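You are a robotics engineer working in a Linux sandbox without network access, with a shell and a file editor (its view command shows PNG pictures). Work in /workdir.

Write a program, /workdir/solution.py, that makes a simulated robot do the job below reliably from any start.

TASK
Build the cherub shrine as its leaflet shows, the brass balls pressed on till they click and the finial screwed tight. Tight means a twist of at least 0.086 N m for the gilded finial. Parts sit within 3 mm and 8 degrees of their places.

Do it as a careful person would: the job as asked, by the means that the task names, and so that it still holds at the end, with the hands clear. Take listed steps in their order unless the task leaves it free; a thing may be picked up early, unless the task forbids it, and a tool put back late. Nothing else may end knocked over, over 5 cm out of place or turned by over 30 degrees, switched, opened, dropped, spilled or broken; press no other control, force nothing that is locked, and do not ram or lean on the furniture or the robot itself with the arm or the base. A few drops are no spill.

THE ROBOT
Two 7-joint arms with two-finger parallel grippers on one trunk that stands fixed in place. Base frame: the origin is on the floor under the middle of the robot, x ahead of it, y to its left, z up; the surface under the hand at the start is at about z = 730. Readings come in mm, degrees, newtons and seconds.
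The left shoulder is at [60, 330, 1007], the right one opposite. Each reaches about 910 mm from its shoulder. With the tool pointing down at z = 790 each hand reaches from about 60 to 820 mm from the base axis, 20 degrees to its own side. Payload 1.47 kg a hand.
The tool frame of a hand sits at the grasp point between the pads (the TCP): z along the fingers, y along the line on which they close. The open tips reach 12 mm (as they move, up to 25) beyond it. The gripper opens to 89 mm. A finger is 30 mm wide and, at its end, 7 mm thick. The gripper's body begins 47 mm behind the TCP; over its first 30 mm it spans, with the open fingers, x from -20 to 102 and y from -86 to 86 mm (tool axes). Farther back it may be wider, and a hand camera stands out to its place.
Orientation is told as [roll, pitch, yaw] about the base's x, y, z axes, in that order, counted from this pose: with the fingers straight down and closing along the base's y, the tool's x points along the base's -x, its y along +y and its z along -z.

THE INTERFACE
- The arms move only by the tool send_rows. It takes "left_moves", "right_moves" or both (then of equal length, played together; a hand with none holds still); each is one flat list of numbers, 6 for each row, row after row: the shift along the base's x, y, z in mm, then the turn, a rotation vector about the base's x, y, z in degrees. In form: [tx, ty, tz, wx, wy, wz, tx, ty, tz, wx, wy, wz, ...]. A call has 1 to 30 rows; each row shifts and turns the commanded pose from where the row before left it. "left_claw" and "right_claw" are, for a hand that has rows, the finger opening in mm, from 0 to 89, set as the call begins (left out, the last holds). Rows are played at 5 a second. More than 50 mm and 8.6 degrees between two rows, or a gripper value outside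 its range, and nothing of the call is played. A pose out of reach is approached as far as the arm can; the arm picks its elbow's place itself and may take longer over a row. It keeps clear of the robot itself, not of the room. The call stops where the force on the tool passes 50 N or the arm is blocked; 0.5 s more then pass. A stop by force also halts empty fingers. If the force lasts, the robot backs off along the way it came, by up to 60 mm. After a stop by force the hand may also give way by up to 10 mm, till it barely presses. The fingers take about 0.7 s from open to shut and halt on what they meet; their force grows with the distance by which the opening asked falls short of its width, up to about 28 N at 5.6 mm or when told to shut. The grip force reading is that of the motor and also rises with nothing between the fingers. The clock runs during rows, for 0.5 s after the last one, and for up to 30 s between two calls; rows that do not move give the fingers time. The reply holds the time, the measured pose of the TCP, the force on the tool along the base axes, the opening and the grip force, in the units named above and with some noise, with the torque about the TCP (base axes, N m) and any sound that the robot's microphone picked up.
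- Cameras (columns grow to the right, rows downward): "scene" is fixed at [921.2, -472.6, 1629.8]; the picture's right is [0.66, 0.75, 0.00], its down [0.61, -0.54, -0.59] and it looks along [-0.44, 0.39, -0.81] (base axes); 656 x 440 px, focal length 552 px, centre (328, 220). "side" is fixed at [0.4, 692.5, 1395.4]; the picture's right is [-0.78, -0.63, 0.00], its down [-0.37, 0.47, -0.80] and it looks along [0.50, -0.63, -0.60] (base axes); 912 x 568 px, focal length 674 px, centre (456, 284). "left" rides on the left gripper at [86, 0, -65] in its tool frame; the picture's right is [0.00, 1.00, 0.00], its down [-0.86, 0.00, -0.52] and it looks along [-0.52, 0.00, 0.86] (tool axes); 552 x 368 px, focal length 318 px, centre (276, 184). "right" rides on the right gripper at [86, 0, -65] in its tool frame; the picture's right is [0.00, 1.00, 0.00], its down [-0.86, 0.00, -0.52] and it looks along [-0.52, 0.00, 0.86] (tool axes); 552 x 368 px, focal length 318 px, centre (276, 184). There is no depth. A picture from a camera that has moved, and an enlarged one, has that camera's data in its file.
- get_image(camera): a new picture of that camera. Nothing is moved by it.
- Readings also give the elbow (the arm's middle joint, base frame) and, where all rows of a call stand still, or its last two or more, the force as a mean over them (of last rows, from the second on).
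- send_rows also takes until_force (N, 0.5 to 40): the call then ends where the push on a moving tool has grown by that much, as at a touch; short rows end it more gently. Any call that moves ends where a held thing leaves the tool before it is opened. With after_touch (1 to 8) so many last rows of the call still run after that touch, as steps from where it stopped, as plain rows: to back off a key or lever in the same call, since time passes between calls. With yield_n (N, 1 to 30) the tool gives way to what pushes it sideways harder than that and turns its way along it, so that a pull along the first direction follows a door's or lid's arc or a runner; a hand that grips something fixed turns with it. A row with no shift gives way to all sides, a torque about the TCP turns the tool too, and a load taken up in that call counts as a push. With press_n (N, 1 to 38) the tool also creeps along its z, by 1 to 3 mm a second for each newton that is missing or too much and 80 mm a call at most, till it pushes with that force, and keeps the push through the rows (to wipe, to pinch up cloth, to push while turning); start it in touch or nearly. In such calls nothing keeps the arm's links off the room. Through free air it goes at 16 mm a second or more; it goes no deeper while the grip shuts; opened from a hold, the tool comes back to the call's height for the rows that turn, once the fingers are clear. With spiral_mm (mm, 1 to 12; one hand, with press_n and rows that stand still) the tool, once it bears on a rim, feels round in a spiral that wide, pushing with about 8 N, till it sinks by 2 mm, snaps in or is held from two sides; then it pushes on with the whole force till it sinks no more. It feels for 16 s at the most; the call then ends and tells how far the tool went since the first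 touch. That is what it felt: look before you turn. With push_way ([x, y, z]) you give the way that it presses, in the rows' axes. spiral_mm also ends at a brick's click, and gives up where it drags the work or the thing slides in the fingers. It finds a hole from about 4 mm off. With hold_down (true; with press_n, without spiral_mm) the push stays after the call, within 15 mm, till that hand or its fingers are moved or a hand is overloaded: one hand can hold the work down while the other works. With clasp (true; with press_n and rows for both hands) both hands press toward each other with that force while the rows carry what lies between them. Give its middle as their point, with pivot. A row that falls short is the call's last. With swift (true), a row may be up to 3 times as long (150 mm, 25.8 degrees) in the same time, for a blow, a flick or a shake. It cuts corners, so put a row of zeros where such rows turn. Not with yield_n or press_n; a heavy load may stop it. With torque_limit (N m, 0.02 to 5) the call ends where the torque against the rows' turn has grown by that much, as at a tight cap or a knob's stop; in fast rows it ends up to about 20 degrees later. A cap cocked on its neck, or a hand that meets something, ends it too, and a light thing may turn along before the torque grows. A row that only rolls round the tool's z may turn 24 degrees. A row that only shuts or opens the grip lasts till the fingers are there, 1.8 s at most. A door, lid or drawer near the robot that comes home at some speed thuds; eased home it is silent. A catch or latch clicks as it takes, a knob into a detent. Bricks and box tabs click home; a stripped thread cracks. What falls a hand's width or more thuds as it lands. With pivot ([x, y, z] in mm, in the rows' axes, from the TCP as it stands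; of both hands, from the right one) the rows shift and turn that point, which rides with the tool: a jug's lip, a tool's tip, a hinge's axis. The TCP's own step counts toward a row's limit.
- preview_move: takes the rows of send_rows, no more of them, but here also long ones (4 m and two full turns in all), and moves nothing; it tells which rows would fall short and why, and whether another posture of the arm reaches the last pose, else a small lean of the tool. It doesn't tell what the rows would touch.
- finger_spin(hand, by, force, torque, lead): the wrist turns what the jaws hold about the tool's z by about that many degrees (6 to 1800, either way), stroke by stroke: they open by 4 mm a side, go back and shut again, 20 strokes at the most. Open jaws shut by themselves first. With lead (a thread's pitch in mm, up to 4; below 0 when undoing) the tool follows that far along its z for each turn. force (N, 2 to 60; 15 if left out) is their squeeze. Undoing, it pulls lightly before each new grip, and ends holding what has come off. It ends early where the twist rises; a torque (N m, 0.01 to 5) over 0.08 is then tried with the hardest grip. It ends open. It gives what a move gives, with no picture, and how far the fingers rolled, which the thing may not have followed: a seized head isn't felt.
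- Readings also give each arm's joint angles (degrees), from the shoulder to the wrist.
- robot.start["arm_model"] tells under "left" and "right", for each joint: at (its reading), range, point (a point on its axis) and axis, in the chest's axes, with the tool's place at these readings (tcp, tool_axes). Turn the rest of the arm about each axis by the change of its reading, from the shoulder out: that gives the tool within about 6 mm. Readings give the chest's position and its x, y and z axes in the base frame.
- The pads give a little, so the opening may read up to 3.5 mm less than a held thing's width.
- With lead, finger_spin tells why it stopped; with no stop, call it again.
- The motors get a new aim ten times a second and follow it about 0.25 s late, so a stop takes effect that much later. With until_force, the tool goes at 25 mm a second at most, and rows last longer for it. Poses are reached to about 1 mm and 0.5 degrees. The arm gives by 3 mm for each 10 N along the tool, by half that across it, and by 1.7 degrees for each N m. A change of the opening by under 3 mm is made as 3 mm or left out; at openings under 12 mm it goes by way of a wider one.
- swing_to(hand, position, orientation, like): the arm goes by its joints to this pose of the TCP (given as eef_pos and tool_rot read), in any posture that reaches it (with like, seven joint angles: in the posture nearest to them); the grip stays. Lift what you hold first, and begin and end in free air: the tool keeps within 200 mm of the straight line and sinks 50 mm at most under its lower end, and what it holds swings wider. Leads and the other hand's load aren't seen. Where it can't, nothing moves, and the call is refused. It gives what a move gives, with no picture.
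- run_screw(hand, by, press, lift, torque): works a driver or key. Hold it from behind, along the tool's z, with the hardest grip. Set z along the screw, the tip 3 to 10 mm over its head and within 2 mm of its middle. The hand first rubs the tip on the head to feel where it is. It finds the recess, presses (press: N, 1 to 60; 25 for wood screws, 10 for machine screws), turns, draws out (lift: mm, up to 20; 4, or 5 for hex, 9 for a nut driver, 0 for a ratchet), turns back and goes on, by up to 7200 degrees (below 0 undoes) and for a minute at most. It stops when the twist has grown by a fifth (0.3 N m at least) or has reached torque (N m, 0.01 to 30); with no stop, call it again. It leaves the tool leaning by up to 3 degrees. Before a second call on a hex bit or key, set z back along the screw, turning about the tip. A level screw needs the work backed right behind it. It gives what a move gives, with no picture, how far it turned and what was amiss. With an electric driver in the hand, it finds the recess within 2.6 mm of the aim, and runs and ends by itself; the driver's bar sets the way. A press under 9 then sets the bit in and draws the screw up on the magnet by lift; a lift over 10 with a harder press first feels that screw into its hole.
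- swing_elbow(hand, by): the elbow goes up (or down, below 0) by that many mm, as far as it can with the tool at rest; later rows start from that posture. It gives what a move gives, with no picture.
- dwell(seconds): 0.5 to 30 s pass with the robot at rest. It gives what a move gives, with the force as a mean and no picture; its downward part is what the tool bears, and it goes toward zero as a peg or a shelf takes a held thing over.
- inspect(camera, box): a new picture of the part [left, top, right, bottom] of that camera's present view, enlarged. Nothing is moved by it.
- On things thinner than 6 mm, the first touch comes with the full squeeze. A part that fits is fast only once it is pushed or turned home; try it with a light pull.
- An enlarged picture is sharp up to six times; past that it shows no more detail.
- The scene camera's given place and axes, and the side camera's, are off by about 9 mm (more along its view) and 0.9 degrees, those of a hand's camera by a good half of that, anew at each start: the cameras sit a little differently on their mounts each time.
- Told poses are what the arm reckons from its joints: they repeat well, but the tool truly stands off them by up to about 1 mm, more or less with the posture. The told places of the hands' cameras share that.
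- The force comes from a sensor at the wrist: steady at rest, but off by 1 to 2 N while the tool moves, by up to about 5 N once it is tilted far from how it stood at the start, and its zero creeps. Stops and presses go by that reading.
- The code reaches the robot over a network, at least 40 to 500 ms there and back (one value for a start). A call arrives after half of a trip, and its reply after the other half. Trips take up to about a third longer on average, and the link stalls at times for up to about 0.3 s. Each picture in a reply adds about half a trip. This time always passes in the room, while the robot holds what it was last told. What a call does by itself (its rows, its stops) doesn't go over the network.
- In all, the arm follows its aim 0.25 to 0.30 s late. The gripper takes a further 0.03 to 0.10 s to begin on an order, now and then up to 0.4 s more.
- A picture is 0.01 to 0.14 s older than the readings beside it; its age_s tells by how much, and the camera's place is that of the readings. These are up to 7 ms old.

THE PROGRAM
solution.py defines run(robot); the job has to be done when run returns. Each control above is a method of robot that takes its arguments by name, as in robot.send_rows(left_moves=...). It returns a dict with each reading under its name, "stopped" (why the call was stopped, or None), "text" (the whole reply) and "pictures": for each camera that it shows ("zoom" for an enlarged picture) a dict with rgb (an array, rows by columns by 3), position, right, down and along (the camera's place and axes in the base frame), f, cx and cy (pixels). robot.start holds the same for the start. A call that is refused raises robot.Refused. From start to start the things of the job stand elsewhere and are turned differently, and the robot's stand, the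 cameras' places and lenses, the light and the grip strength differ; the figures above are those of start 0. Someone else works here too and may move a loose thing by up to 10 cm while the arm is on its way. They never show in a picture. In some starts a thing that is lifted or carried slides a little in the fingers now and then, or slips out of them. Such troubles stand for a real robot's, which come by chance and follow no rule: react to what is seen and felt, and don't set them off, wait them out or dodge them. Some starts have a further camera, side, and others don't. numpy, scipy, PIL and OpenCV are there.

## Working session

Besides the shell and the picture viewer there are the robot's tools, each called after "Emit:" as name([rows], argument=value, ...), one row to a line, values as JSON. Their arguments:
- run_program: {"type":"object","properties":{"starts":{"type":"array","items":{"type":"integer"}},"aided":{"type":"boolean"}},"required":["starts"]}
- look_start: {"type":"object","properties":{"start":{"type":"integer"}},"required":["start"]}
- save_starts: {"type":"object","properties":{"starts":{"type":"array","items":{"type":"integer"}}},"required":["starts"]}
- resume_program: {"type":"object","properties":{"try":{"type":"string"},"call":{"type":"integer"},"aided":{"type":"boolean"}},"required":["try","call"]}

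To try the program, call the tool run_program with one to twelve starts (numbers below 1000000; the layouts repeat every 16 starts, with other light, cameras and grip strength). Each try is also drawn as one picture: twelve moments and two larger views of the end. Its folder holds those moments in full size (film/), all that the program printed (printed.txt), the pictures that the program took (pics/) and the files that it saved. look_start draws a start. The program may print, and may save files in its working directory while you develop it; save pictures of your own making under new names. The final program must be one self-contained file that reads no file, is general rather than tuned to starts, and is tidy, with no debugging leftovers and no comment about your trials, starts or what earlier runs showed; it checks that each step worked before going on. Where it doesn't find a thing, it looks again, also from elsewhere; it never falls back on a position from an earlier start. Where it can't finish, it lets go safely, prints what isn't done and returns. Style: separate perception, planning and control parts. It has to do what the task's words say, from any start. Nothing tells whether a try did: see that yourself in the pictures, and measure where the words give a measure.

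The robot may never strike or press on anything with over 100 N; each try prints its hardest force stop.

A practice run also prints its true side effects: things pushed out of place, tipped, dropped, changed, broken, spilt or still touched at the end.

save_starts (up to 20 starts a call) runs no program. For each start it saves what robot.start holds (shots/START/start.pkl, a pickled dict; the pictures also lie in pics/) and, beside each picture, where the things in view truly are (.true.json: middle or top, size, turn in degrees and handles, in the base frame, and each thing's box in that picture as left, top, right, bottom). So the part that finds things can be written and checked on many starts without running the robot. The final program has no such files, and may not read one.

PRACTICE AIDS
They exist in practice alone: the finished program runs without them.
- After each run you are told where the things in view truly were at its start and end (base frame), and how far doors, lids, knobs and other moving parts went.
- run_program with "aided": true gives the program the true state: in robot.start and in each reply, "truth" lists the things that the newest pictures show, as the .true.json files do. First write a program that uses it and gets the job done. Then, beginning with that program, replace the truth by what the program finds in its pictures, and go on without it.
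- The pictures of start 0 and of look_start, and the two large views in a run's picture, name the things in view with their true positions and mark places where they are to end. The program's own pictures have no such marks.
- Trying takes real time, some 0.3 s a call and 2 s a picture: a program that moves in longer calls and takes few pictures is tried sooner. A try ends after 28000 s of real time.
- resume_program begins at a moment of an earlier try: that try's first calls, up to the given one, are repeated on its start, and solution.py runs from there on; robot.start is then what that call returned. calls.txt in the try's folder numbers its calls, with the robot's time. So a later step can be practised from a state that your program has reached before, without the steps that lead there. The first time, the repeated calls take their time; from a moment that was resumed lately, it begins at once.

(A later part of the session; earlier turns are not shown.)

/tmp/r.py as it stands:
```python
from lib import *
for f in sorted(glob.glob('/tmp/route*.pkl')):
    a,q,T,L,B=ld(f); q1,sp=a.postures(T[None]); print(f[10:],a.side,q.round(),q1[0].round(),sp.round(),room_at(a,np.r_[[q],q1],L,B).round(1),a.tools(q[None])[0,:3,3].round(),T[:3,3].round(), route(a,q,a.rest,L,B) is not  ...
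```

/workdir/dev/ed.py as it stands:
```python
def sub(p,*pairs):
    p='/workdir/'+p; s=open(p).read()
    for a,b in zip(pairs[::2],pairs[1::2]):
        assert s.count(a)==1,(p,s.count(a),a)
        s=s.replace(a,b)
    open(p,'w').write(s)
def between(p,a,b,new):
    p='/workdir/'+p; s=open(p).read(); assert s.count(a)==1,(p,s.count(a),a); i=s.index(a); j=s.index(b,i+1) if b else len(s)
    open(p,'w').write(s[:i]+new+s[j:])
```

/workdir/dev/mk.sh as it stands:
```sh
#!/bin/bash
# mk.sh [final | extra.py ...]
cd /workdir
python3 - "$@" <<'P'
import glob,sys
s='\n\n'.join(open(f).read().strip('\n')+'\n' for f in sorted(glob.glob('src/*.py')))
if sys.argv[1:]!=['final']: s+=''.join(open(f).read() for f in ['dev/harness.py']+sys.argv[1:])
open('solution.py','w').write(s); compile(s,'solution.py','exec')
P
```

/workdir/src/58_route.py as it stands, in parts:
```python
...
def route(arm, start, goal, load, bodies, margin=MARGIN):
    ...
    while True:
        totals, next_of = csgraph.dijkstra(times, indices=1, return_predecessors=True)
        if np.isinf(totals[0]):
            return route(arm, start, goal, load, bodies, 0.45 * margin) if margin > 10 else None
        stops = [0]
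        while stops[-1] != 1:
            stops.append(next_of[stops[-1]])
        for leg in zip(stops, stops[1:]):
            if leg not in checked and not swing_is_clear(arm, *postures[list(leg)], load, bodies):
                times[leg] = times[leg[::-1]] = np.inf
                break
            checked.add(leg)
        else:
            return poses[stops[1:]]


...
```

```bash
cd /workdir/dev; python3 - <<'E'
from ed import *
sub('src/58_route.py','[list(leg)], load, bodies)','[list(leg)], load, bodies, margin)')
E
rm -f /tmp/route*; (python3 t_plan.py 20 22) > /tmp/o1 2>&1 & (python3 t_plan.py 29 26) > /tmp/o2 2>&1; wait; cat /tmp/o1 /tmp/o2; python3 - < /tmp/r.py; ./mk.sh
```

```text
20 39s leg*:l38 w21 15>55 /12 | ball*:r33 w19 22>23 /11 | wing:INF(wing [760, -170, 775] up1.0 s0.74) | fini*:l38 w26 52>16 /11 | meda:r31 w56 30>30 /23
22 30s leg:none | fini*:r36 w26 39>31 /21 | meda:r32 w56 37>37 /22
29 51s leg*:r38 w21 14>55 /21 | ball*:l38 w19 4>59 /21 | fini*:r36 w26 38>31 /32 | cup*:r38 w22 5>59 /12
26 25s case:l32 w6 60>30 /12 | fini*:l37 w26 33>31 /22
```

Emit:
run_program(starts=[1,8,14], aided=true)

```text
start 1: the program ran to its end; ended at 623 s after 324 calls; force stops 0; side effects: none; picture: runs/008_start1/film.png
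truly, at the start (base frame, mm): black plinth middle [525.0, 50.0, 777.0], turned -90.0 degrees; turned leg middle [539.0, 387.0, 757.0], turned -4.0 degrees; turned leg middle [440.0, 404.0, 757.0], turned -154.0 degrees; turned leg middle [372.0, 104.0, 757.0], turned -66.0 degrees; turned leg middle [573.0, 212.0, 757.0], turned -30.0 degrees; black deck middle [446.0, 289.0, 757.0], turned 10.0 degrees; gilded timer case middle [634.0, 394.0, 816.0], turned 62.0 degrees; cherub panel middle [617.0, -250.0, 807.0], turned -90.0 degrees; resin wing middle [610.0, -122.0, 775.0], turned -90.0 degrees; candle cup middle [611.0, -346.0, 742.0], turned 98.0 degrees; little candle middle [346.0, -170.0, 766.0], turned -177.0 degrees; resin wing middle [540.0, -122.0, 775.0], turned -90.0 degrees; candle cup middle [391.0, -1.0, 753.0], turned 172.0 degrees; little candle middle [466.0, -137.0, 766.0], turned 149.0 degrees; halo cog middle [632.0, 161.0, 748.0], turned 159.0 degrees; oval medallion middle [540.0, -240.0, 764.0], turned -90.0 degrees
truly, at the end (base frame, mm): black plinth middle [527.0, 55.0, 777.0], turned -90.0 degrees; turned leg middle [517.0, -15.0, 777.0], turned -124.0 degrees; turned leg middle [578.0, 125.0, 777.0], turned 41.0 degrees; turned leg middle [577.0, -16.0, 777.0], turned -111.0 degrees; turned leg middle [518.0, 125.0, 777.0], turned -120.0 degrees; black deck middle [547.0, 55.0, 807.0], turned -90.0 degrees; gilded timer case middle [555.0, 56.0, 870.0], turned -91.0 degrees; cherub panel middle [517.0, 56.0, 866.0], turned -90.0 degrees; resin wing middle [560.0, 142.0, 913.0], turned 89.0 degrees; candle cup middle [611.0, -346.0, 742.0], turned 98.0 degrees; little candle middle [346.0, -170.0, 766.0], turned -177.0 degrees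; resin wing middle [536.0, -159.0, 745.0], turned 158.0 degrees; candle cup middle [391.0, -1.0, 753.0], turned 172.0 degrees; little candle middle [466.0, -137.0, 766.0], turned 149.0 degrees; halo cog middle [632.0, 161.0, 748.0], turned 159.0 degrees; oval medallion middle [540.0, -240.0, 764.0], turned -90.0 degrees
324 s() else _run)(robot)
         ~~~~~~~~~~~~~~~~~~~~~~~~~~~~~~~~~~~~~~~~~~~~~^^^^^^^
  File "solution.py", line 1681, in run
    builder.build()
    ~~~~~~~~~~~~~^^
  File "solution.py", line 1672, in build
    self.do(STEPS[len(self.scene.shrine)])
    ~~~~~~~^^^^^^^^^^^^^^^^^^^^^^^^^^^^^^^
  File "solution.py", line 1757, in g
    t = time.process_time(); r = f(*a, **k)
                                 ~^^^^^^^^^
  File "solution.py", line 1660, in do
    move = Planner(scene, list(self.hands), seat).first_move(parts)
  File "solution.py", line 1278, in first_move
    best = min((onward(part, part) for part in parts), key=lambda move: move.cost)
ValueError: min() iterable argument is empty

calls 324 robot s 623.1 real 1673 cpu 33

start 8: the program ran to its end; ended at 280 s after 159 calls; force stops 0; side effects: shrine deck is still touched; picture: runs/008_start8/film.png
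truly, at the start (base frame, mm): black plinth middle [472.0, 100.0, 777.0], turned -89.0 degrees; turned leg middle [313.0, 464.0, 757.0], turned 88.0 degrees; turned leg middle [368.0, 147.0, 757.0], turned -175.0 degrees; turned leg middle [274.0, 177.0, 757.0], turned 131.0 degrees; turned leg middle [281.0, 108.0, 757.0], turned 108.0 degrees; black deck middle [424.0, 324.0, 757.0], turned -89.0 degrees; gilded timer case middle [556.0, 434.0, 816.0], turned 31.0 degrees; cherub panel middle [567.0, -199.0, 807.0], turned -89.0 degrees; resin wing middle [559.0, -71.0, 775.0], turned -89.0 degrees; candle cup middle [337.0, -301.0, 741.0], turned 178.0 degrees; little candle middle [302.0, -35.0, 766.0], turned 171.0 degrees; resin wing middle [489.0, -72.0, 775.0], turned -89.0 degrees; candle cup middle [357.0, -92.0, 753.0], turned -6.0 degrees; little candle middle [334.0, -198.0, 766.0], turned 20.0 degrees; halo cog middle [508.0, 236.0, 748.0], turned -166.0 degrees; oval medallion middle [490.0, -190.0, 764.0], turned -89.0 degrees
truly, at the end (base frame, mm): black plinth middle [471.0, 102.0, 777.0], turned -88.0 degrees; turned leg middle [463.0, 32.0, 777.0], turned 133.0 degrees; turned leg middle [459.0, 172.0, 777.0], turned 170.0 degrees; turned leg middle [519.0, 174.0, 777.0], turned 87.0 degrees; turned leg middle [523.0, 33.0, 777.0], turned -7.0 degrees; black deck middle [491.0, 103.0, 857.0], turned -88.0 degrees; gilded timer case middle [556.0, 434.0, 816.0], turned 31.0 degrees; cherub panel middle [567.0, -199.0, 807.0], turned -89.0 degrees; resin wing middle [559.0, -71.0, 775.0], turned -89.0 degrees; candle cup middle [337.0, -301.0, 741.0], turned 178.0 degrees; little candle middle [302.0, -35.0, 766.0], turned 171.0 degrees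; resin wing middle [489.0, -72.0, 775.0], turned -89.0 degrees; candle cup middle [357.0, -92.0, 753.0], turned -6.0 degrees; little candle middle [334.0, -198.0, 766.0], turned 20.0 degrees; halo cog middle [508.0, 236.0, 748.0], turned -166.0 degrees; oval medallion middle [490.0, -190.0, 764.0], turned -89.0 degrees
159 , in build
    self.do(STEPS[len(self.scene.shrine)])
    ~~~~~~~^^^^^^^^^^^^^^^^^^^^^^^^^^^^^^^
  File "solution.py", line 1757, in g
    t = time.process_time(); r = f(*a, **k)
                                 ~^^^^^^^^^
  File "solution.py", line 1665, in do
    self.aim(move, step)
    ~~~~~~~~^^^^^^^^^^^^
  File "solution.py", line 1757, in g
    t = time.process_time(); r = f(*a, **k)
                                 ~^^^^^^^^^
  File "solution.py", line 1629, in aim
    self.check_shrine([wide], 0, 3)
    ~~~~~~~~~~~~~~~~~^^^^^^^^^^^^^^
  File "solution.py", line 1595, in check_shrine
    raise Setback("the shrine isn't where it was")
<run_path>.Setback: the shrine isn't where it was

calls 159 robot s 279.4 real 448 cpu 29

start 14: the program ran to its end; ended at 160 s after 97 calls; force stops 0; side effects: none; picture: runs/008_start14/film.png
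truly, at the start (base frame, mm): black plinth middle [396.0, 18.0, 777.0], turned 13.0 degrees; turned leg middle [564.0, 194.0, 757.0], turned -23.0 degrees; turned leg middle [355.0, 306.0, 757.0], turned -47.0 degrees; turned leg middle [339.0, 156.0, 757.0], turned -133.0 degrees; turned leg middle [427.0, 145.0, 757.0], turned -96.0 degrees; black deck middle [514.0, 337.0, 757.0], turned 93.0 degrees; gilded timer case middle [602.0, 335.0, 816.0], turned -90.0 degrees; cherub panel middle [617.0, -250.0, 807.0], turned -90.0 degrees; resin wing middle [610.0, -122.0, 775.0], turned -90.0 degrees; candle cup middle [421.0, -338.0, 742.0], turned -45.0 degrees; little candle middle [478.0, -360.0, 754.0], turned 18.0 degrees; resin wing middle [540.0, -122.0, 775.0], turned -90.0 degrees; candle cup middle [642.0, -34.0, 753.0], turned 92.0 degrees; little candle middle [532.0, -179.0, 766.0], turned 89.0 degrees; halo cog middle [612.0, 145.0, 748.0], turned 159.0 degrees; oval medallion middle [540.0, -240.0, 764.0], turned -90.0 degrees
truly, at the end (base frame, mm): black plinth middle [396.0, 18.0, 777.0], turned 13.0 degrees; turned leg middle [500.0, 120.0, 757.0], turned -21.0 degrees; turned leg middle [355.0, 306.0, 757.0], turned -47.0 degrees; turned leg middle [316.0, 51.0, 777.0], turned -73.0 degrees; turned leg middle [427.0, 145.0, 757.0], turned -96.0 degrees; black deck middle [514.0, 337.0, 757.0], turned 93.0 degrees; gilded timer case middle [602.0, 335.0, 816.0], turned -90.0 degrees; cherub panel middle [617.0, -250.0, 807.0], turned -90.0 degrees; resin wing middle [610.0, -122.0, 775.0], turned -90.0 degrees; candle cup middle [421.0, -338.0, 742.0], turned -45.0 degrees; little candle middle [478.0, -360.0, 754.0], turned 18.0 degrees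; resin wing middle [540.0, -122.0, 775.0], turned -90.0 degrees; candle cup middle [642.0, -34.0, 753.0], turned 92.0 degrees; little candle middle [532.0, -179.0, 766.0], turned 89.0 degrees; halo cog middle [612.0, 145.0, 748.0], turned 159.0 degrees; oval medallion middle [540.0, -240.0, 764.0], turned -90.0 degrees
97   t = time.process_time(); r = f(*a, **k)
                                 ~^^^^^^^^^
  File "solution.py", line 1627, in aim
    self.go(hand, hand.beside(move.place, up=kind.engagement + LIFT))
    ~~~~~~~^^^^^^^^^^^^^^^^^^^^^^^^^^^^^^^^^^^^^^^^^^^^^^^^^^^^^^^^^^
  File "solution.py", line 1515, in go
    self.travel(hand, goal)
    ~~~~~~~~~~~^^^^^^^^^^^^
  File "solution.py", line 1505, in travel
    hand.swing(pose)
    ~~~~~~~~~~^^^^^^
  File "solution.py", line 1457, in swing
    raise Setback(f"the {self.side} arm fell short: {reply['stopped']}")
<run_path>.Setback: the left arm fell short: stopped (left hand): the held thing left the tool; the commanded pose is now the measured one

calls 97 robot s 160.2 real 212 cpu 25
```

```bash
cd /workdir; ls src dev runs; wc -l src/*.py
```

```text
dev:
C0.pkl
C1.pkl
ba.py
ba0.py
base.py
cal0.pkl
e1.py
e2.py
e3.py
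e4.py
ed.py
harness.py
lib.py
mk.sh
mounts.pkl
pm.py
sc16.pkl
sc17.pkl
sc18.pkl
sc19.pkl
sc20.pkl
sc21.pkl
sc22.pkl
sc23.pkl
sc24.pkl
sc25.pkl
sc26.pkl
sc27.pkl
sc28.pkl
sc29.pkl
sc30.pkl
sc31.pkl
sheet.py
sv0.pkl
sv1.pkl
sv10.pkl
sv11.pkl
sv2.pkl
sv3.pkl
sv4.pkl
sv5.pkl
t_find.py
t_plan.py
t_stock.py

runs:
002_start0
003_start0
004_start0
005_start0
005_start1
005_start10
005_start11
005_start2
005_start3
005_start4
005_start5
006_start16
006_start19
006_start20
006_start24
007_start17
007_start18
007_start21
007_start22
007_start23
007_start25
007_start26
007_start27
007_start28
007_start29
007_start30
007_start31
008_start1
008_start14
008_start8

src:
00_head.py
10_geometry.py
20_kit.py
30_fit.py
35_find.py
40_scene.py
50_arm.py
55_grasp.py
58_route.py
70_hand.py
80_job.py
   14 src/00_head.py
  266 src/10_geometry.py
  205 src/20_kit.py
  164 src/30_fit.py
  207 src/35_find.py
   89 src/40_scene.py
  136 src/50_arm.py
  197 src/55_grasp.py
   77 src/58_route.py
  109 src/70_hand.py
  198 src/80_job.py
 1662 total
```

```bash
cd /workdir; cat src/00_head.py src/10_geometry.py src/20_kit.py
```

```text
"""Builds the cherub shrine in the order of its leaflet."""

import copy
import itertools
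from collections import Counter
from dataclasses import dataclass, replace
from functools import cached_property, lru_cache

import cv2
import numpy as np
from scipy import ndimage
from scipy.sparse import csgraph
from scipy.spatial.transform import Rotation

# ---------------------------------------------------------------------------
# Geometry. Poses are 4 x 4 matrices; lengths are in mm and angles in degrees.
# ---------------------------------------------------------------------------

UP = np.array([0.0, 0.0, 1.0])
inverse = np.linalg.inv


def length(vectors):
    return np.linalg.norm(vectors, axis=-1)


def unit(vectors):
    vectors = np.asarray(vectors, float)
    return vectors / (length(vectors)[..., None] + 1e-12)


def shift(x=0.0, y=0.0, z=0.0):
    pose = np.eye(4)
    pose[:3, 3] = x, y, z
    return pose


def turn(x=0.0, y=0.0, z=0.0):
    """The turn by a rotation vector."""
    pose = np.eye(4)
    pose[:3, :3] = cv2.Rodrigues(np.radians([x, y, z]))[0]
    return pose


def turn_between(start, end):
    """The rotation vector, in base axes, from one pose to another."""
    return Rotation.from_matrix(end[:3, :3] @ start[:3, :3].T).as_rotvec(degrees=True)


def turned(pose, vector, about=None):
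    """The pose turned about a point (its own origin if none is given)."""
    about = pose[:3, 3] if about is None else about
    return shift(*about) @ turn(*vector) @ shift(*-about) @ pose


def angle_between(first, second):
    return np.degrees(np.arccos(np.clip((unit(first) * unit(second)).sum(-1), -1, 1)))


def yaw_of(pose):
    return np.degrees(np.arctan2(pose[1, 0], pose[0, 0]))


def transform(pose, points):
    return np.asarray(points, float) @ pose[:3, :3].T + pose[:3, 3]


def interpolate(image, places):
    """Bilinear samples of an image at an array of (column, row) places."""
    count = places.size // 2
    grid = np.zeros((count // 256 + 1, 256, 2), np.float32)
    grid.reshape(-1, 2)[:count] = places.reshape(-1, 2)
    values = cv2.remap(image, grid, None, cv2.INTER_LINEAR, borderMode=cv2.BORDER_REPLICATE)
    return values.reshape(-1, *image.shape[2:])[:count].reshape(places.shape[:-1] + image.shape[2:])


def rectangle(width, depth, x=0.0, y=0.0):
    return np.array([(-1, -1), (1, -1), (1, 1), (-1, 1)]) * (width / 2, depth / 2) + (x, y)


def oval(width, depth, x=0.0, y=0.0, corners=24):
    angles = np.linspace(0, 2 * np.pi, corners, endpoint=False)
    return np.c_[x + width / 2 * np.cos(angles), y + depth / 2 * np.sin(angles)]


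def arch(width, foot, top):
    angles = np.linspace(0, np.pi, 25)
    bow = np.c_[np.cos(angles), np.sin(angles) - 1] * width / 2 + (0, top)
    return np.r_[[(-width / 2, foot), (width / 2, foot)], bow]


class Section:
    """A plane figure: an outline and holes, all given anticlockwise."""

    def __init__(self, outline, holes=()):
        loops = [np.array(outline, float)] + [np.array(hole, float)[::-1] for hole in holes]
        self.starts = np.concatenate(loops)
        self.ends = np.concatenate([np.roll(loop, -1, 0) for loop in loops])
        before = np.concatenate([np.roll(loop, 1, 0) for loop in loops])
        self.normals = unit(self.ends - self.starts)[:, ::-1] * (1, -1)
        self.normals_before = unit(self.starts - before)[:, ::-1] * (1, -1)
        self.low, self.high = self.starts.min(0) - 12, self.starts.max(0) + 12
        self.cell = (self.high - self.low).max() / 160

    @cached_property
    def _table(self):
        """On a grid: the signed distance and the way from the nearest point of the rim."""
        axes = [np.arange(a, b + self.cell, self.cell) for a, b in zip(self.low, self.high)]
        grid = axes[0] + 1j * axes[1][:, None]
        nearest, winding = np.full(grid.shape, 1e9 + 0j), 0.0
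        for start, end in zip(self.starts @ (1, 1j), self.ends @ (1, 1j)):
            away = grid - start - np.clip(((grid - start) / (end - start)).real, 0, 1) * (end - start)
            nearest = np.where(abs(away) < abs(nearest), away, nearest)
            winding = winding + np.angle((end - grid) * np.conj(start - grid))
        signed = np.where(winding > np.pi, -1, 1) * abs(nearest)
        return np.dstack([signed, nearest.real, nearest.imag]).astype(np.float32)

    def distance(self, places):
        inside = np.minimum(np.maximum(places, self.low), self.high)
        values = interpolate(self._table, (inside - self.low) / self.cell)
        away = places - inside + values[:, 1:]
        return np.where(values[:, 0] < 11, values[:, 0],
                        np.maximum(values[:, 0], np.hypot(away[:, 0], away[:, 1])))


class Prism:
    """A section drawn out along z.

    Like every solid it has `edges`, each with two ends and the normals of its two faces.
    """

    def __init__(self, outline, bottom, top, holes=(), pose=np.eye(4), drawn=True):
        self.section, self.bottom, self.top = Section(outline, holes), bottom, top
        self.pose, self.into, self.drawn = pose, inverse(pose), drawn
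        section = self.section

        def at(places, z):
            return np.c_[places, np.full(len(places), z)]

        walls = at(section.normals, 0)
        rims = [np.stack([at(section.starts, z), at(section.ends, z), walls, 0 * walls + UP * way], 1)
                for z, way in ((bottom, -1), (top, 1))]
        posts = np.stack([at(section.starts, bottom), at(section.starts, top), walls,
                          at(section.normals_before, 0)], 1)
        self.edges = np.concatenate(rims + [posts])

    def distance(self, points):
        points = transform(self.into, points)
        across = self.section.distance(points[:, :2])
        along = np.maximum(self.bottom - points[:, 2], points[:, 2] - self.top)
        return np.where((across > 0) & (along > 0), np.hypot(across, along), np.maximum(across, along))


class Lathe:
    """A profile of (radius, height) corners turned about z."""

    def __init__(self, profile, pose=np.eye(4), drawn=True, sides=36):
        self.section = section = Section(profile)
        self.pose, self.into, self.drawn = pose, inverse(pose), drawn

        def at(places, step):
            angles = (np.arange(sides)[:, None] + step) * 2 * np.pi / sides
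            return np.stack([places[:, 0] * np.cos(angles), places[:, 0] * np.sin(angles),
                             places[:, 1] + 0 * angles], -1).reshape(-1, 3)

        rings = np.stack([at(section.starts, 0), at(section.starts, 1),
                          at(section.normals, 0.5), at(section.normals_before, 0.5)], 1)
        ribs = np.stack([at(section.starts, 0), at(section.ends, 0),
                         at(section.normals, -0.5), at(section.normals, 0.5)], 1)
        edges = np.concatenate([rings, ribs])
        self.edges = edges[length(edges[:, :2, :2]).max(1) > 1e-6]

    def distance(self, points):
        points = transform(self.into, points)
        points[:, 1] = np.hypot(points[:, 0], points[:, 1])
        return self.section.distance(points[:, 1:])


def plate(outline, front, back, holes=(), drawn=True):
    """An upright prism: its outline is in (x, z) and it reaches from y = front to back."""
    return Prism(outline, -back, -front, holes, turn(x=90), drawn)


class Shape:
    """A rigid body made of solids."""

    def __init__(self, *solids):
        self.solids = solids
        placed = [solid.edges @ solid.pose[:3, :3].T + np.outer((1, 1, 0, 0), solid.pose[:3, 3])
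                  for solid in solids]
        self.corners = np.concatenate(placed)[:, 0]
        self.edges = np.concatenate([edges for edges, solid in zip(placed, solids) if solid.drawn])
        self.sharp = angle_between(self.edges[:, 2], self.edges[:, 3]) > 50
        self.low, self.high = self.corners.min(0), self.corners.max(0)
        self.middle = (self.low + self.high) / 2
        self.radius = length(self.corners - self.middle).max()
        self.hulls = [edges[:, 0] for edges in placed]

    def distance(self, points):
        return np.min([solid.distance(points) for solid in self.solids], axis=0)

    def contour(self, eye, count):
        """Evenly spread points on the edges that face an eye.

        Gives the points, the edges' directions, their outward normals and the points'
        spacing. What hides the points is not considered.
        """
        starts, ends, first, second = self.edges.transpose(1, 0, 2)
        sight = unit(eye - (starts + ends) / 2)
        facing = np.array([(first * sight).sum(1) > 0, (second * sight).sum(1) > 0])
        rim = facing[0] != facing[1]
        sizes = length(np.cross(ends - starts, sight)) * (rim | self.sharp & facing[0])
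        run = np.cumsum(sizes)
        marks = (np.arange(count) + np.random.default_rng(0).random(count)) * run[-1] / count
        index = np.searchsorted(run, marks)
        along = (ends - starts)[index]
        points = ends[index] - along * ((run[index] - marks) / sizes[index])[:, None]
        return points, unit(along), unit(first[index] + second[index]), run[-1] / count

    def hides(self, points, eye):
        """Which points this shape hides from an eye."""
        ways = unit(eye - points) + 1e-9
        spans = np.array([(self.low - points) / ways, (self.high - points) / ways])
        gone = np.maximum(spans.min(0).max(1), 0)
        limit = np.minimum(spans.max(0).min(1), length(eye - points))
        hidden = np.zeros(len(points), bool)
        live = np.flatnonzero(gone < limit)
        while len(live):
            room = self.distance(points[live] + ways[live] * gone[live, None])
            hidden[live] = room < 0
            gone[live] += room + np.minimum(0.5 + 0.2 * gone[live], 2.5)
            live = live[(room >= 0) & (gone[live] < limit[live])]
        return hidden


@dataclass(eq=False)
class Body:
    """A shape at a pose."""

    shape: Shape
    pose: np.ndarray

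    @property
    def middle(self):
        return transform(self.pose, self.shape.middle)

    @property
    def corners(self):
        return transform(self.pose, self.shape.corners)

    @property
    def bounds(self):
        half = abs(self.pose[:3, :3]) @ (self.shape.high - self.shape.low) / 2
        return self.middle - half, self.middle + half

    def distance(self, points, within=np.inf):
        """Signed distances; beyond `within` they are only lower bounds."""
        points = transform(inverse(self.pose), points)
        room = length(np.maximum(np.maximum(self.shape.low - points, points - self.shape.high), 0))
        near = room < within
        if near.any():
            room[near] = self.shape.distance(points[near])
        return room

    def hides(self, points, eye):
        if not (length(np.cross(unit(points - eye), self.middle - eye)) < self.shape.radius).any():
            return np.zeros(len(points), bool)
        into = inverse(self.pose)
        return self.shape.hides(transform(into, points), transform(into, eye))


def joined(bodies):
    """One shape made of several bodies."""
    solids = []
    for body in bodies:
        for solid in map(copy.copy, body.shape.solids):
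            solid.pose = body.pose @ solid.pose
            solid.into = inverse(solid.pose)
            solids.append(solid)
    return Shape(*solids)
# ---------------------------------------------------------------------------
# What is known beforehand: the gripper, the bench, the kit and its leaflet
# ---------------------------------------------------------------------------

DOWN = np.diag([-1.0, 1.0, -1.0, 1.0])
CAMERA = shift(86, 0, -65) @ turn(y=-31.1) @ turn(z=90)
WIDEST = 89.0
SIDES = (-1, 1)


def box(width, depth, bottom, top, x=0.0, y=0.0, **options):
    return Prism(rectangle(width, depth, x, y), bottom, top, **options)


def rod(radius, bottom, top, x=0.0, y=0.0):
    profile = [(0, bottom), (radius, bottom), (radius, top - 1.2), (radius - 1, top), (0, top)]
    return Lathe(profile, shift(x, y), sides=24)


def tip_reach(gap):
    """How far the fingertips reach beyond the TCP."""
    return np.sqrt(55 ** 2 - ((gap - 18) / 2) ** 2) - 30


def _finger():
    def layer(half_width, root, tip, corner, inner, outer):
        angles = np.linspace(0, np.pi / 2, 4)
        bend = corner * np.c_[np.cos(angles) - 1, np.sin(angles) - 1] + (half_width, tip)
        return plate(np.r_[[(-half_width, root), (half_width, root)], bend, bend[::-1] * (-1, 1)], inner, outer)

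    exact = Shape(layer(14.7, -38.7, -1.33, 2.7, 0.2, 2), layer(16.05, -40.1, 0, 4, 2, 7.15),
                  layer(7.7, -48, -7.6, 6, 7.15, 14.27), box(24, 14, -60, -40.5, y=10, drawn=False))
    return exact, Shape(box(33, 8, -41, 0.3, y=3.4), box(17, 8, -41, -7, y=10.5), box(32, 18, -60, -38, y=9))


FINGER, FINGER_HULL = _finger()


def fingers(gap, tool=np.eye(4), shape=FINGER_HULL):
    return [Body(shape, tool @ turn(z=angle) @ shift(0, gap / 2, tip_reach(gap))) for angle in (0, 180)]


@lru_cache
def hand_balls(gap):
    """Balls (x, y, z, radius) that cover the hand, the bulky ones with room to spare."""
    finger = [(x, 3.4, z, 3.6) for x in (-12.4, -6.2, 0, 6.2, 12.4) for z in (-3.6, -10)]
    finger += [(x, 3.4, z, 3.8) for x in (-12.4, 12.4) for z in (-17, -24, -31)]
    finger += [(0, 7.4, z, 7.4) for z in (-14, -23, -32)]
    finger += [(-8, 10, -44, 10), (8, 10, -44, 10), (0, 23, -57, 11), (0, 37, -68, 12), (0, 29, -84, 13)]
    finger = np.array(finger) + (0, gap / 2, tip_reach(max(gap - 10, 18)), 0)
    body = [(x, y, -62, 18) for x in (-11, 11) for y in (-36, -18, 0, 18, 36)]
    body += [(0, y, z, radius) for y in (-22, 22) for z, radius in ((-88, 36), (-116, 39), (-146, 42))]
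    body += [(0, 0, -178, 56), (-43, 0, -92, 22), (-43, 0, -112, 22),
             (95, 0, -82, 24), (72, 0, -98, 13), (54, 0, -110, 13)]
    return np.r_[finger, finger * (1, -1, 1, 1), body]


@dataclass
class Grip:
    """A place to hold a part. Unturned, the fingers point down and close along the part's y.

    `depths` are how far the fingertips may go past the centre, the best first.
    """

    centre: tuple
    width: float
    depths: tuple
    asides: tuple = ()
    turned: tuple = (0, 0, 0)
    cost: float = 0.0


@dataclass(eq=False)
class Kind:
    """A kind of part. Its origin is the middle of its underside and its front faces -y.

    `rests` are the turns in which it can lie still and `engagement` is how far it slides
    onto or into its seat.
    """

    name: str
    colour: str
    shape: Shape
    grips: tuple = ()
    engagement: float = 0.0
    rests: tuple = ((0, 0, 0),)
    round: bool = False
    reversible: bool = False


STANDING, LYING, ON_ITS_BACK, UPENDED = (0, 0, 0), (90, 0, 0), (-90, 0, 0), (180, 0, 0)

# The bench is told from the middle of its board's top, with x away from the robot.
TABLE_HEIGHT, BOARD_THICKNESS, STAND_DEPTH = 730.0, 12.0, 14.0
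BOARD = Kind("board", "board", Shape(box(330, 740, -BOARD_THICKNESS, 0)))
STANDS = Shape(box(24, 110, 0, 8, 130, -300), box(21.6, 49.6, 0, 9, 50, -290),
               *[box(19.6, 31.4, 0, STAND_DEPTH, x, -145) for x in (50, 120)],
               *[box(28, 28, 0, 12.5, -30, y) for y in (-262, -318)])
TABLE = Shape(box(820, 1190, -300, -BOARD_THICKNESS, 197, -100))
WALL = Shape(box(2400, 600, -300, 1200, 200, -995))
LEAFLET = Kind("leaflet", "print", Shape(
    Prism(rectangle(424, 3, 0, 1.5), 1.7, 304, pose=turn(x=-30)),
    Prism([(3, 0), (152, 0), (152, 258)], -210, 210, pose=turn(z=90) @ turn(x=90), drawn=False)))

RODS = [(70 * side, y) for y in (50, -10) for side in SIDES]
PINS = [(66 * side, -48) for side in SIDES]

PLINTH = Kind("plinth", "dark", Shape(
    box(190, 140, 0, 0.01), box(190, 140, 0, 10.6, drawn=False),
    box(188.1, 138.1, 11.6, 11.7, holes=[rectangle(184.25, 134.25)]),
    box(181.5, 131.5, 10, 19.6, drawn=False), box(181.5, 131.5, 19.6, 19.7, holes=[rectangle(37.8, 9.5, 0, -51.7)]),
    *[rod(2.3, 20, 70, *place) for place in RODS], *[rod(2.3, 20, 26.8, *place) for place in PINS]))

_HALF_LEG = [(2.8, 0), (10.05, 0), (10.45, 1), (10.45, 4), (8.45, 6), (9.85, 10.5)]
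LEG = Kind("leg", "brass", Shape(Lathe(_HALF_LEG + [(10.45, 15)] + [(r, 30 - z) for r, z in _HALF_LEG[::-1]])),
           [Grip((0, 0, 18), 21, (13, 6), (6, 10.5))], 51, (STANDING, LYING), round=True, reversible=True)

_LUG = [(-14, 12), (14, 12), (14, 22), (7, 27.5), (0, 29.5), (-7, 27.5), (-14, 22)]
DECK = Kind("deck", "dark", Shape(
    box(164, 84, 0, 12, holes=[rectangle(98.5, 52, 0, 8), rectangle(95.4, 11.5, 0, -26)]
        + [oval(6.15, 6.15, x, y - 20) for x, y in RODS]),
    box(110, 76, 0, 4, drawn=False),
    *[Prism(_LUG, 72, 80, pose=turn(z=90 * side) @ turn(x=90)) for side in SIDES]),
    [Grip((0, 0, 7), 84, (5.5,), (20, 40))]
    + [Grip((76 * side, 0, 21), 8, (7,), turned=(0, 0, 90), cost=12) for side in SIDES], 21)

CASE = Kind("timer case", "dark", Shape(
    plate(arch(93.2, 0, 121.5), -25, -24.99), plate(arch(81, 0, 116.6), 24.99, 25),
    *[plate(arch(93.2 - 12.2 * part, 0, 121.5 - 4.9 * part), -25, 50 * part - 25, drawn=False)
      for part in (0.25, 0.5, 0.75, 1)],
    *[box(28, 14, 81, 97, 56 * side, 4.2, holes=[rectangle(14.7, 6.7, 59.1 * side, 4.2)]) for side in SIDES],
    Lathe([(0, 119), (10, 119), (10, 123), (0, 123)]), rod(2.9, 123, 147.5)),
    [Grip((0, 0, 108), 50, (14,)), Grip((0, 0, 137), 6, (10, 5), turned=(0, 0, 90), cost=6),
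     Grip((0, 15, 50), 84, (5,), turned=(0, 0, 90), cost=10)], 8, (STANDING, LYING, ON_ITS_BACK))

BALL = Kind("ball", "brass", Shape(Lathe(
    [(0, 10), (2.5, 10), (2.5, 1.2), (3.5, 0), (8, 0), (8, 0.8), (9.1, 5), (9.55, 8.7), (9.3, 12.8),
     (7.1, 16.8), (3.7, 18.8), (0, 19.8)])),
    [Grip((0, 0, 9), 19, (7.5, 5.5), (6, 10.5))], 9, (STANDING, LYING, UPENDED), round=True)

PANEL = Kind("cherub panel", "dark", Shape(
    plate(arch(93.4, 8, 131.5), 0.2, 3.2), box(94, 10, 0, 8), plate(oval(84, 72, 0, 48), -11, 0.2, drawn=False)),
    [Grip((0, 1.7, 127), 3, (4,), (5,))], 8, (ON_ITS_BACK, LYING))

_WING = [(-6.7, 14), (6.5, 14), (16.3, 17.2), (21.6, 15.9), (24.6, 21.5), (32.1, 21.8), (33.1, 29.3),
         (42.5, 32.5), (42.5, 39.4), (51.6, 46.9), (48.2, 52.1), (57.6, 66.3), (38, 64.3), (18.5, 58.7),
         (4.2, 48.4), (-4.7, 31.5)]
WING = Kind("wing", "white", Shape(plate(np.add(_WING, (0, 0.8)), -2.8, 2.8), box(13.8, 6, 0, 14.8)),
            [Grip((12, 0, 37), 5.6, (12, 6))], 14, (LYING, ON_ITS_BACK))

_TEETH = [transform(turn(z=22.5 * tooth), (*corner, 0))[:2]
          for tooth in range(16) for corner in ((16.1, -2.1), (19, -1), (19, 1), (16.1, 2.1))]
COG = Kind("cog", "red", Shape(
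    Prism(_TEETH, 0, 2.9, [oval(22, 22)]), Lathe([(3.27, 0), (8, 0), (8, 11), (7, 12), (3.27, 12)])),
    [Grip((0, 0, 9), 16, (5, 3.5), (6, 10.5)), Grip((0, 0, 2), 37, (1.5,), cost=8)], 24.5, round=True)

FINIAL = Kind("finial", "brass", Shape(Lathe(
    [(0, 12), (3.2, 12), (3.2, 0), (12.2, 0), (12.8, 1.5), (12.8, 12.7), (4, 19.7), (5.5, 24), (1, 33.7), (0, 33.7)])),
    [Grip((0, 0, 8.5), 25.6, (7, 5), (6, 10.5))], 12, (STANDING, LYING), round=True)

CUP = Kind("cup", "brass", Shape(Lathe(
    [(0, 8), (2.7, 8), (2.7, 0), (11, 0), (11, 2), (7.5, 4), (7.5, 9), (11, 11), (11, 23), (8.3, 23), (7.4, 22),
     (7.4, 11.2), (0, 11.2)])),
    [Grip((0, 0, 17), 22, (9, 5), (6, 10.5))], 7.5, (STANDING, LYING, UPENDED), round=True)

CANDLE = Kind("candle", "white", Shape(Lathe(
    [(0, 0), (7, 0), (7, 44.6), (4.7, 47.5), (0.5, 49.5), (0.5, 53.4), (0, 53.4)])),
    [Grip((0, 0, 32), 14, (13, 4), (6, 10.5))], 12, (STANDING, LYING), round=True)

MEDALLION = Kind("medallion", "dark", Shape(
    plate(oval(55.7, 31.2, 0, 27.7, 40), -2.5, 2.5), box(35.8, 7.8, 0, 13.7),
    plate(oval(53, 29.6, 0, 27.7, 40), -2.6, -2.5, holes=[oval(49.3, 26.6, 0, 27.7, 40)])),
    [Grip((0, 0, 31), 5, (12, 6)), Grip((0, 0, 27.7), 56, (10, 5), (8,), turned=(0, 0, 90), cost=3)],
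    9, (LYING, ON_ITS_BACK))

LARGE = (PLINTH, DECK, CASE)
SMALL = (LEG, BALL, CUP, FINIAL, CANDLE, COG)
IN_STANDS = [(PANEL, shift(130, -300) @ turn(z=-90)), (MEDALLION, shift(50, -290) @ turn(z=-90)),
             *[(WING, shift(x, -145, 0.4) @ turn(z=-90) @ turn(y=3)) for x in (50, 120)]]


@dataclass(eq=False)
class Step:
    """A part, its seat as told from the plinth, and the number of the step whose part guides it."""

    kind: Kind
    seat: np.ndarray
    host: int = 0


STEPS = [
    Step(PLINTH, np.eye(4)),
    *[Step(LEG, shift(*place, 20)) for place in RODS],
    Step(DECK, shift(0, 20, 50)),
    *[Step(BALL, shift(*place, 62)) for place in RODS],
    Step(CASE, shift(0, 28, 54), 5),
    Step(PANEL, shift(0, -6, 54), 5),
    Step(WING, shift(59.1, 32.2, 137), 10),
    Step(WING, shift(-59.1, 32.2, 137) @ turn(z=180), 10),
    Step(COG, shift(0, 28, 177), 10),
    Step(FINIAL, shift(0, 28, 189), 10),
    *[Step(CUP, shift(*place, 20)) for place in PINS],
    *[Step(CANDLE, shift(*place, 31.2), host) for place, host in zip(PINS, (16, 17))],
    Step(MEDALLION, shift(0, -51.7, 11)),
]
```

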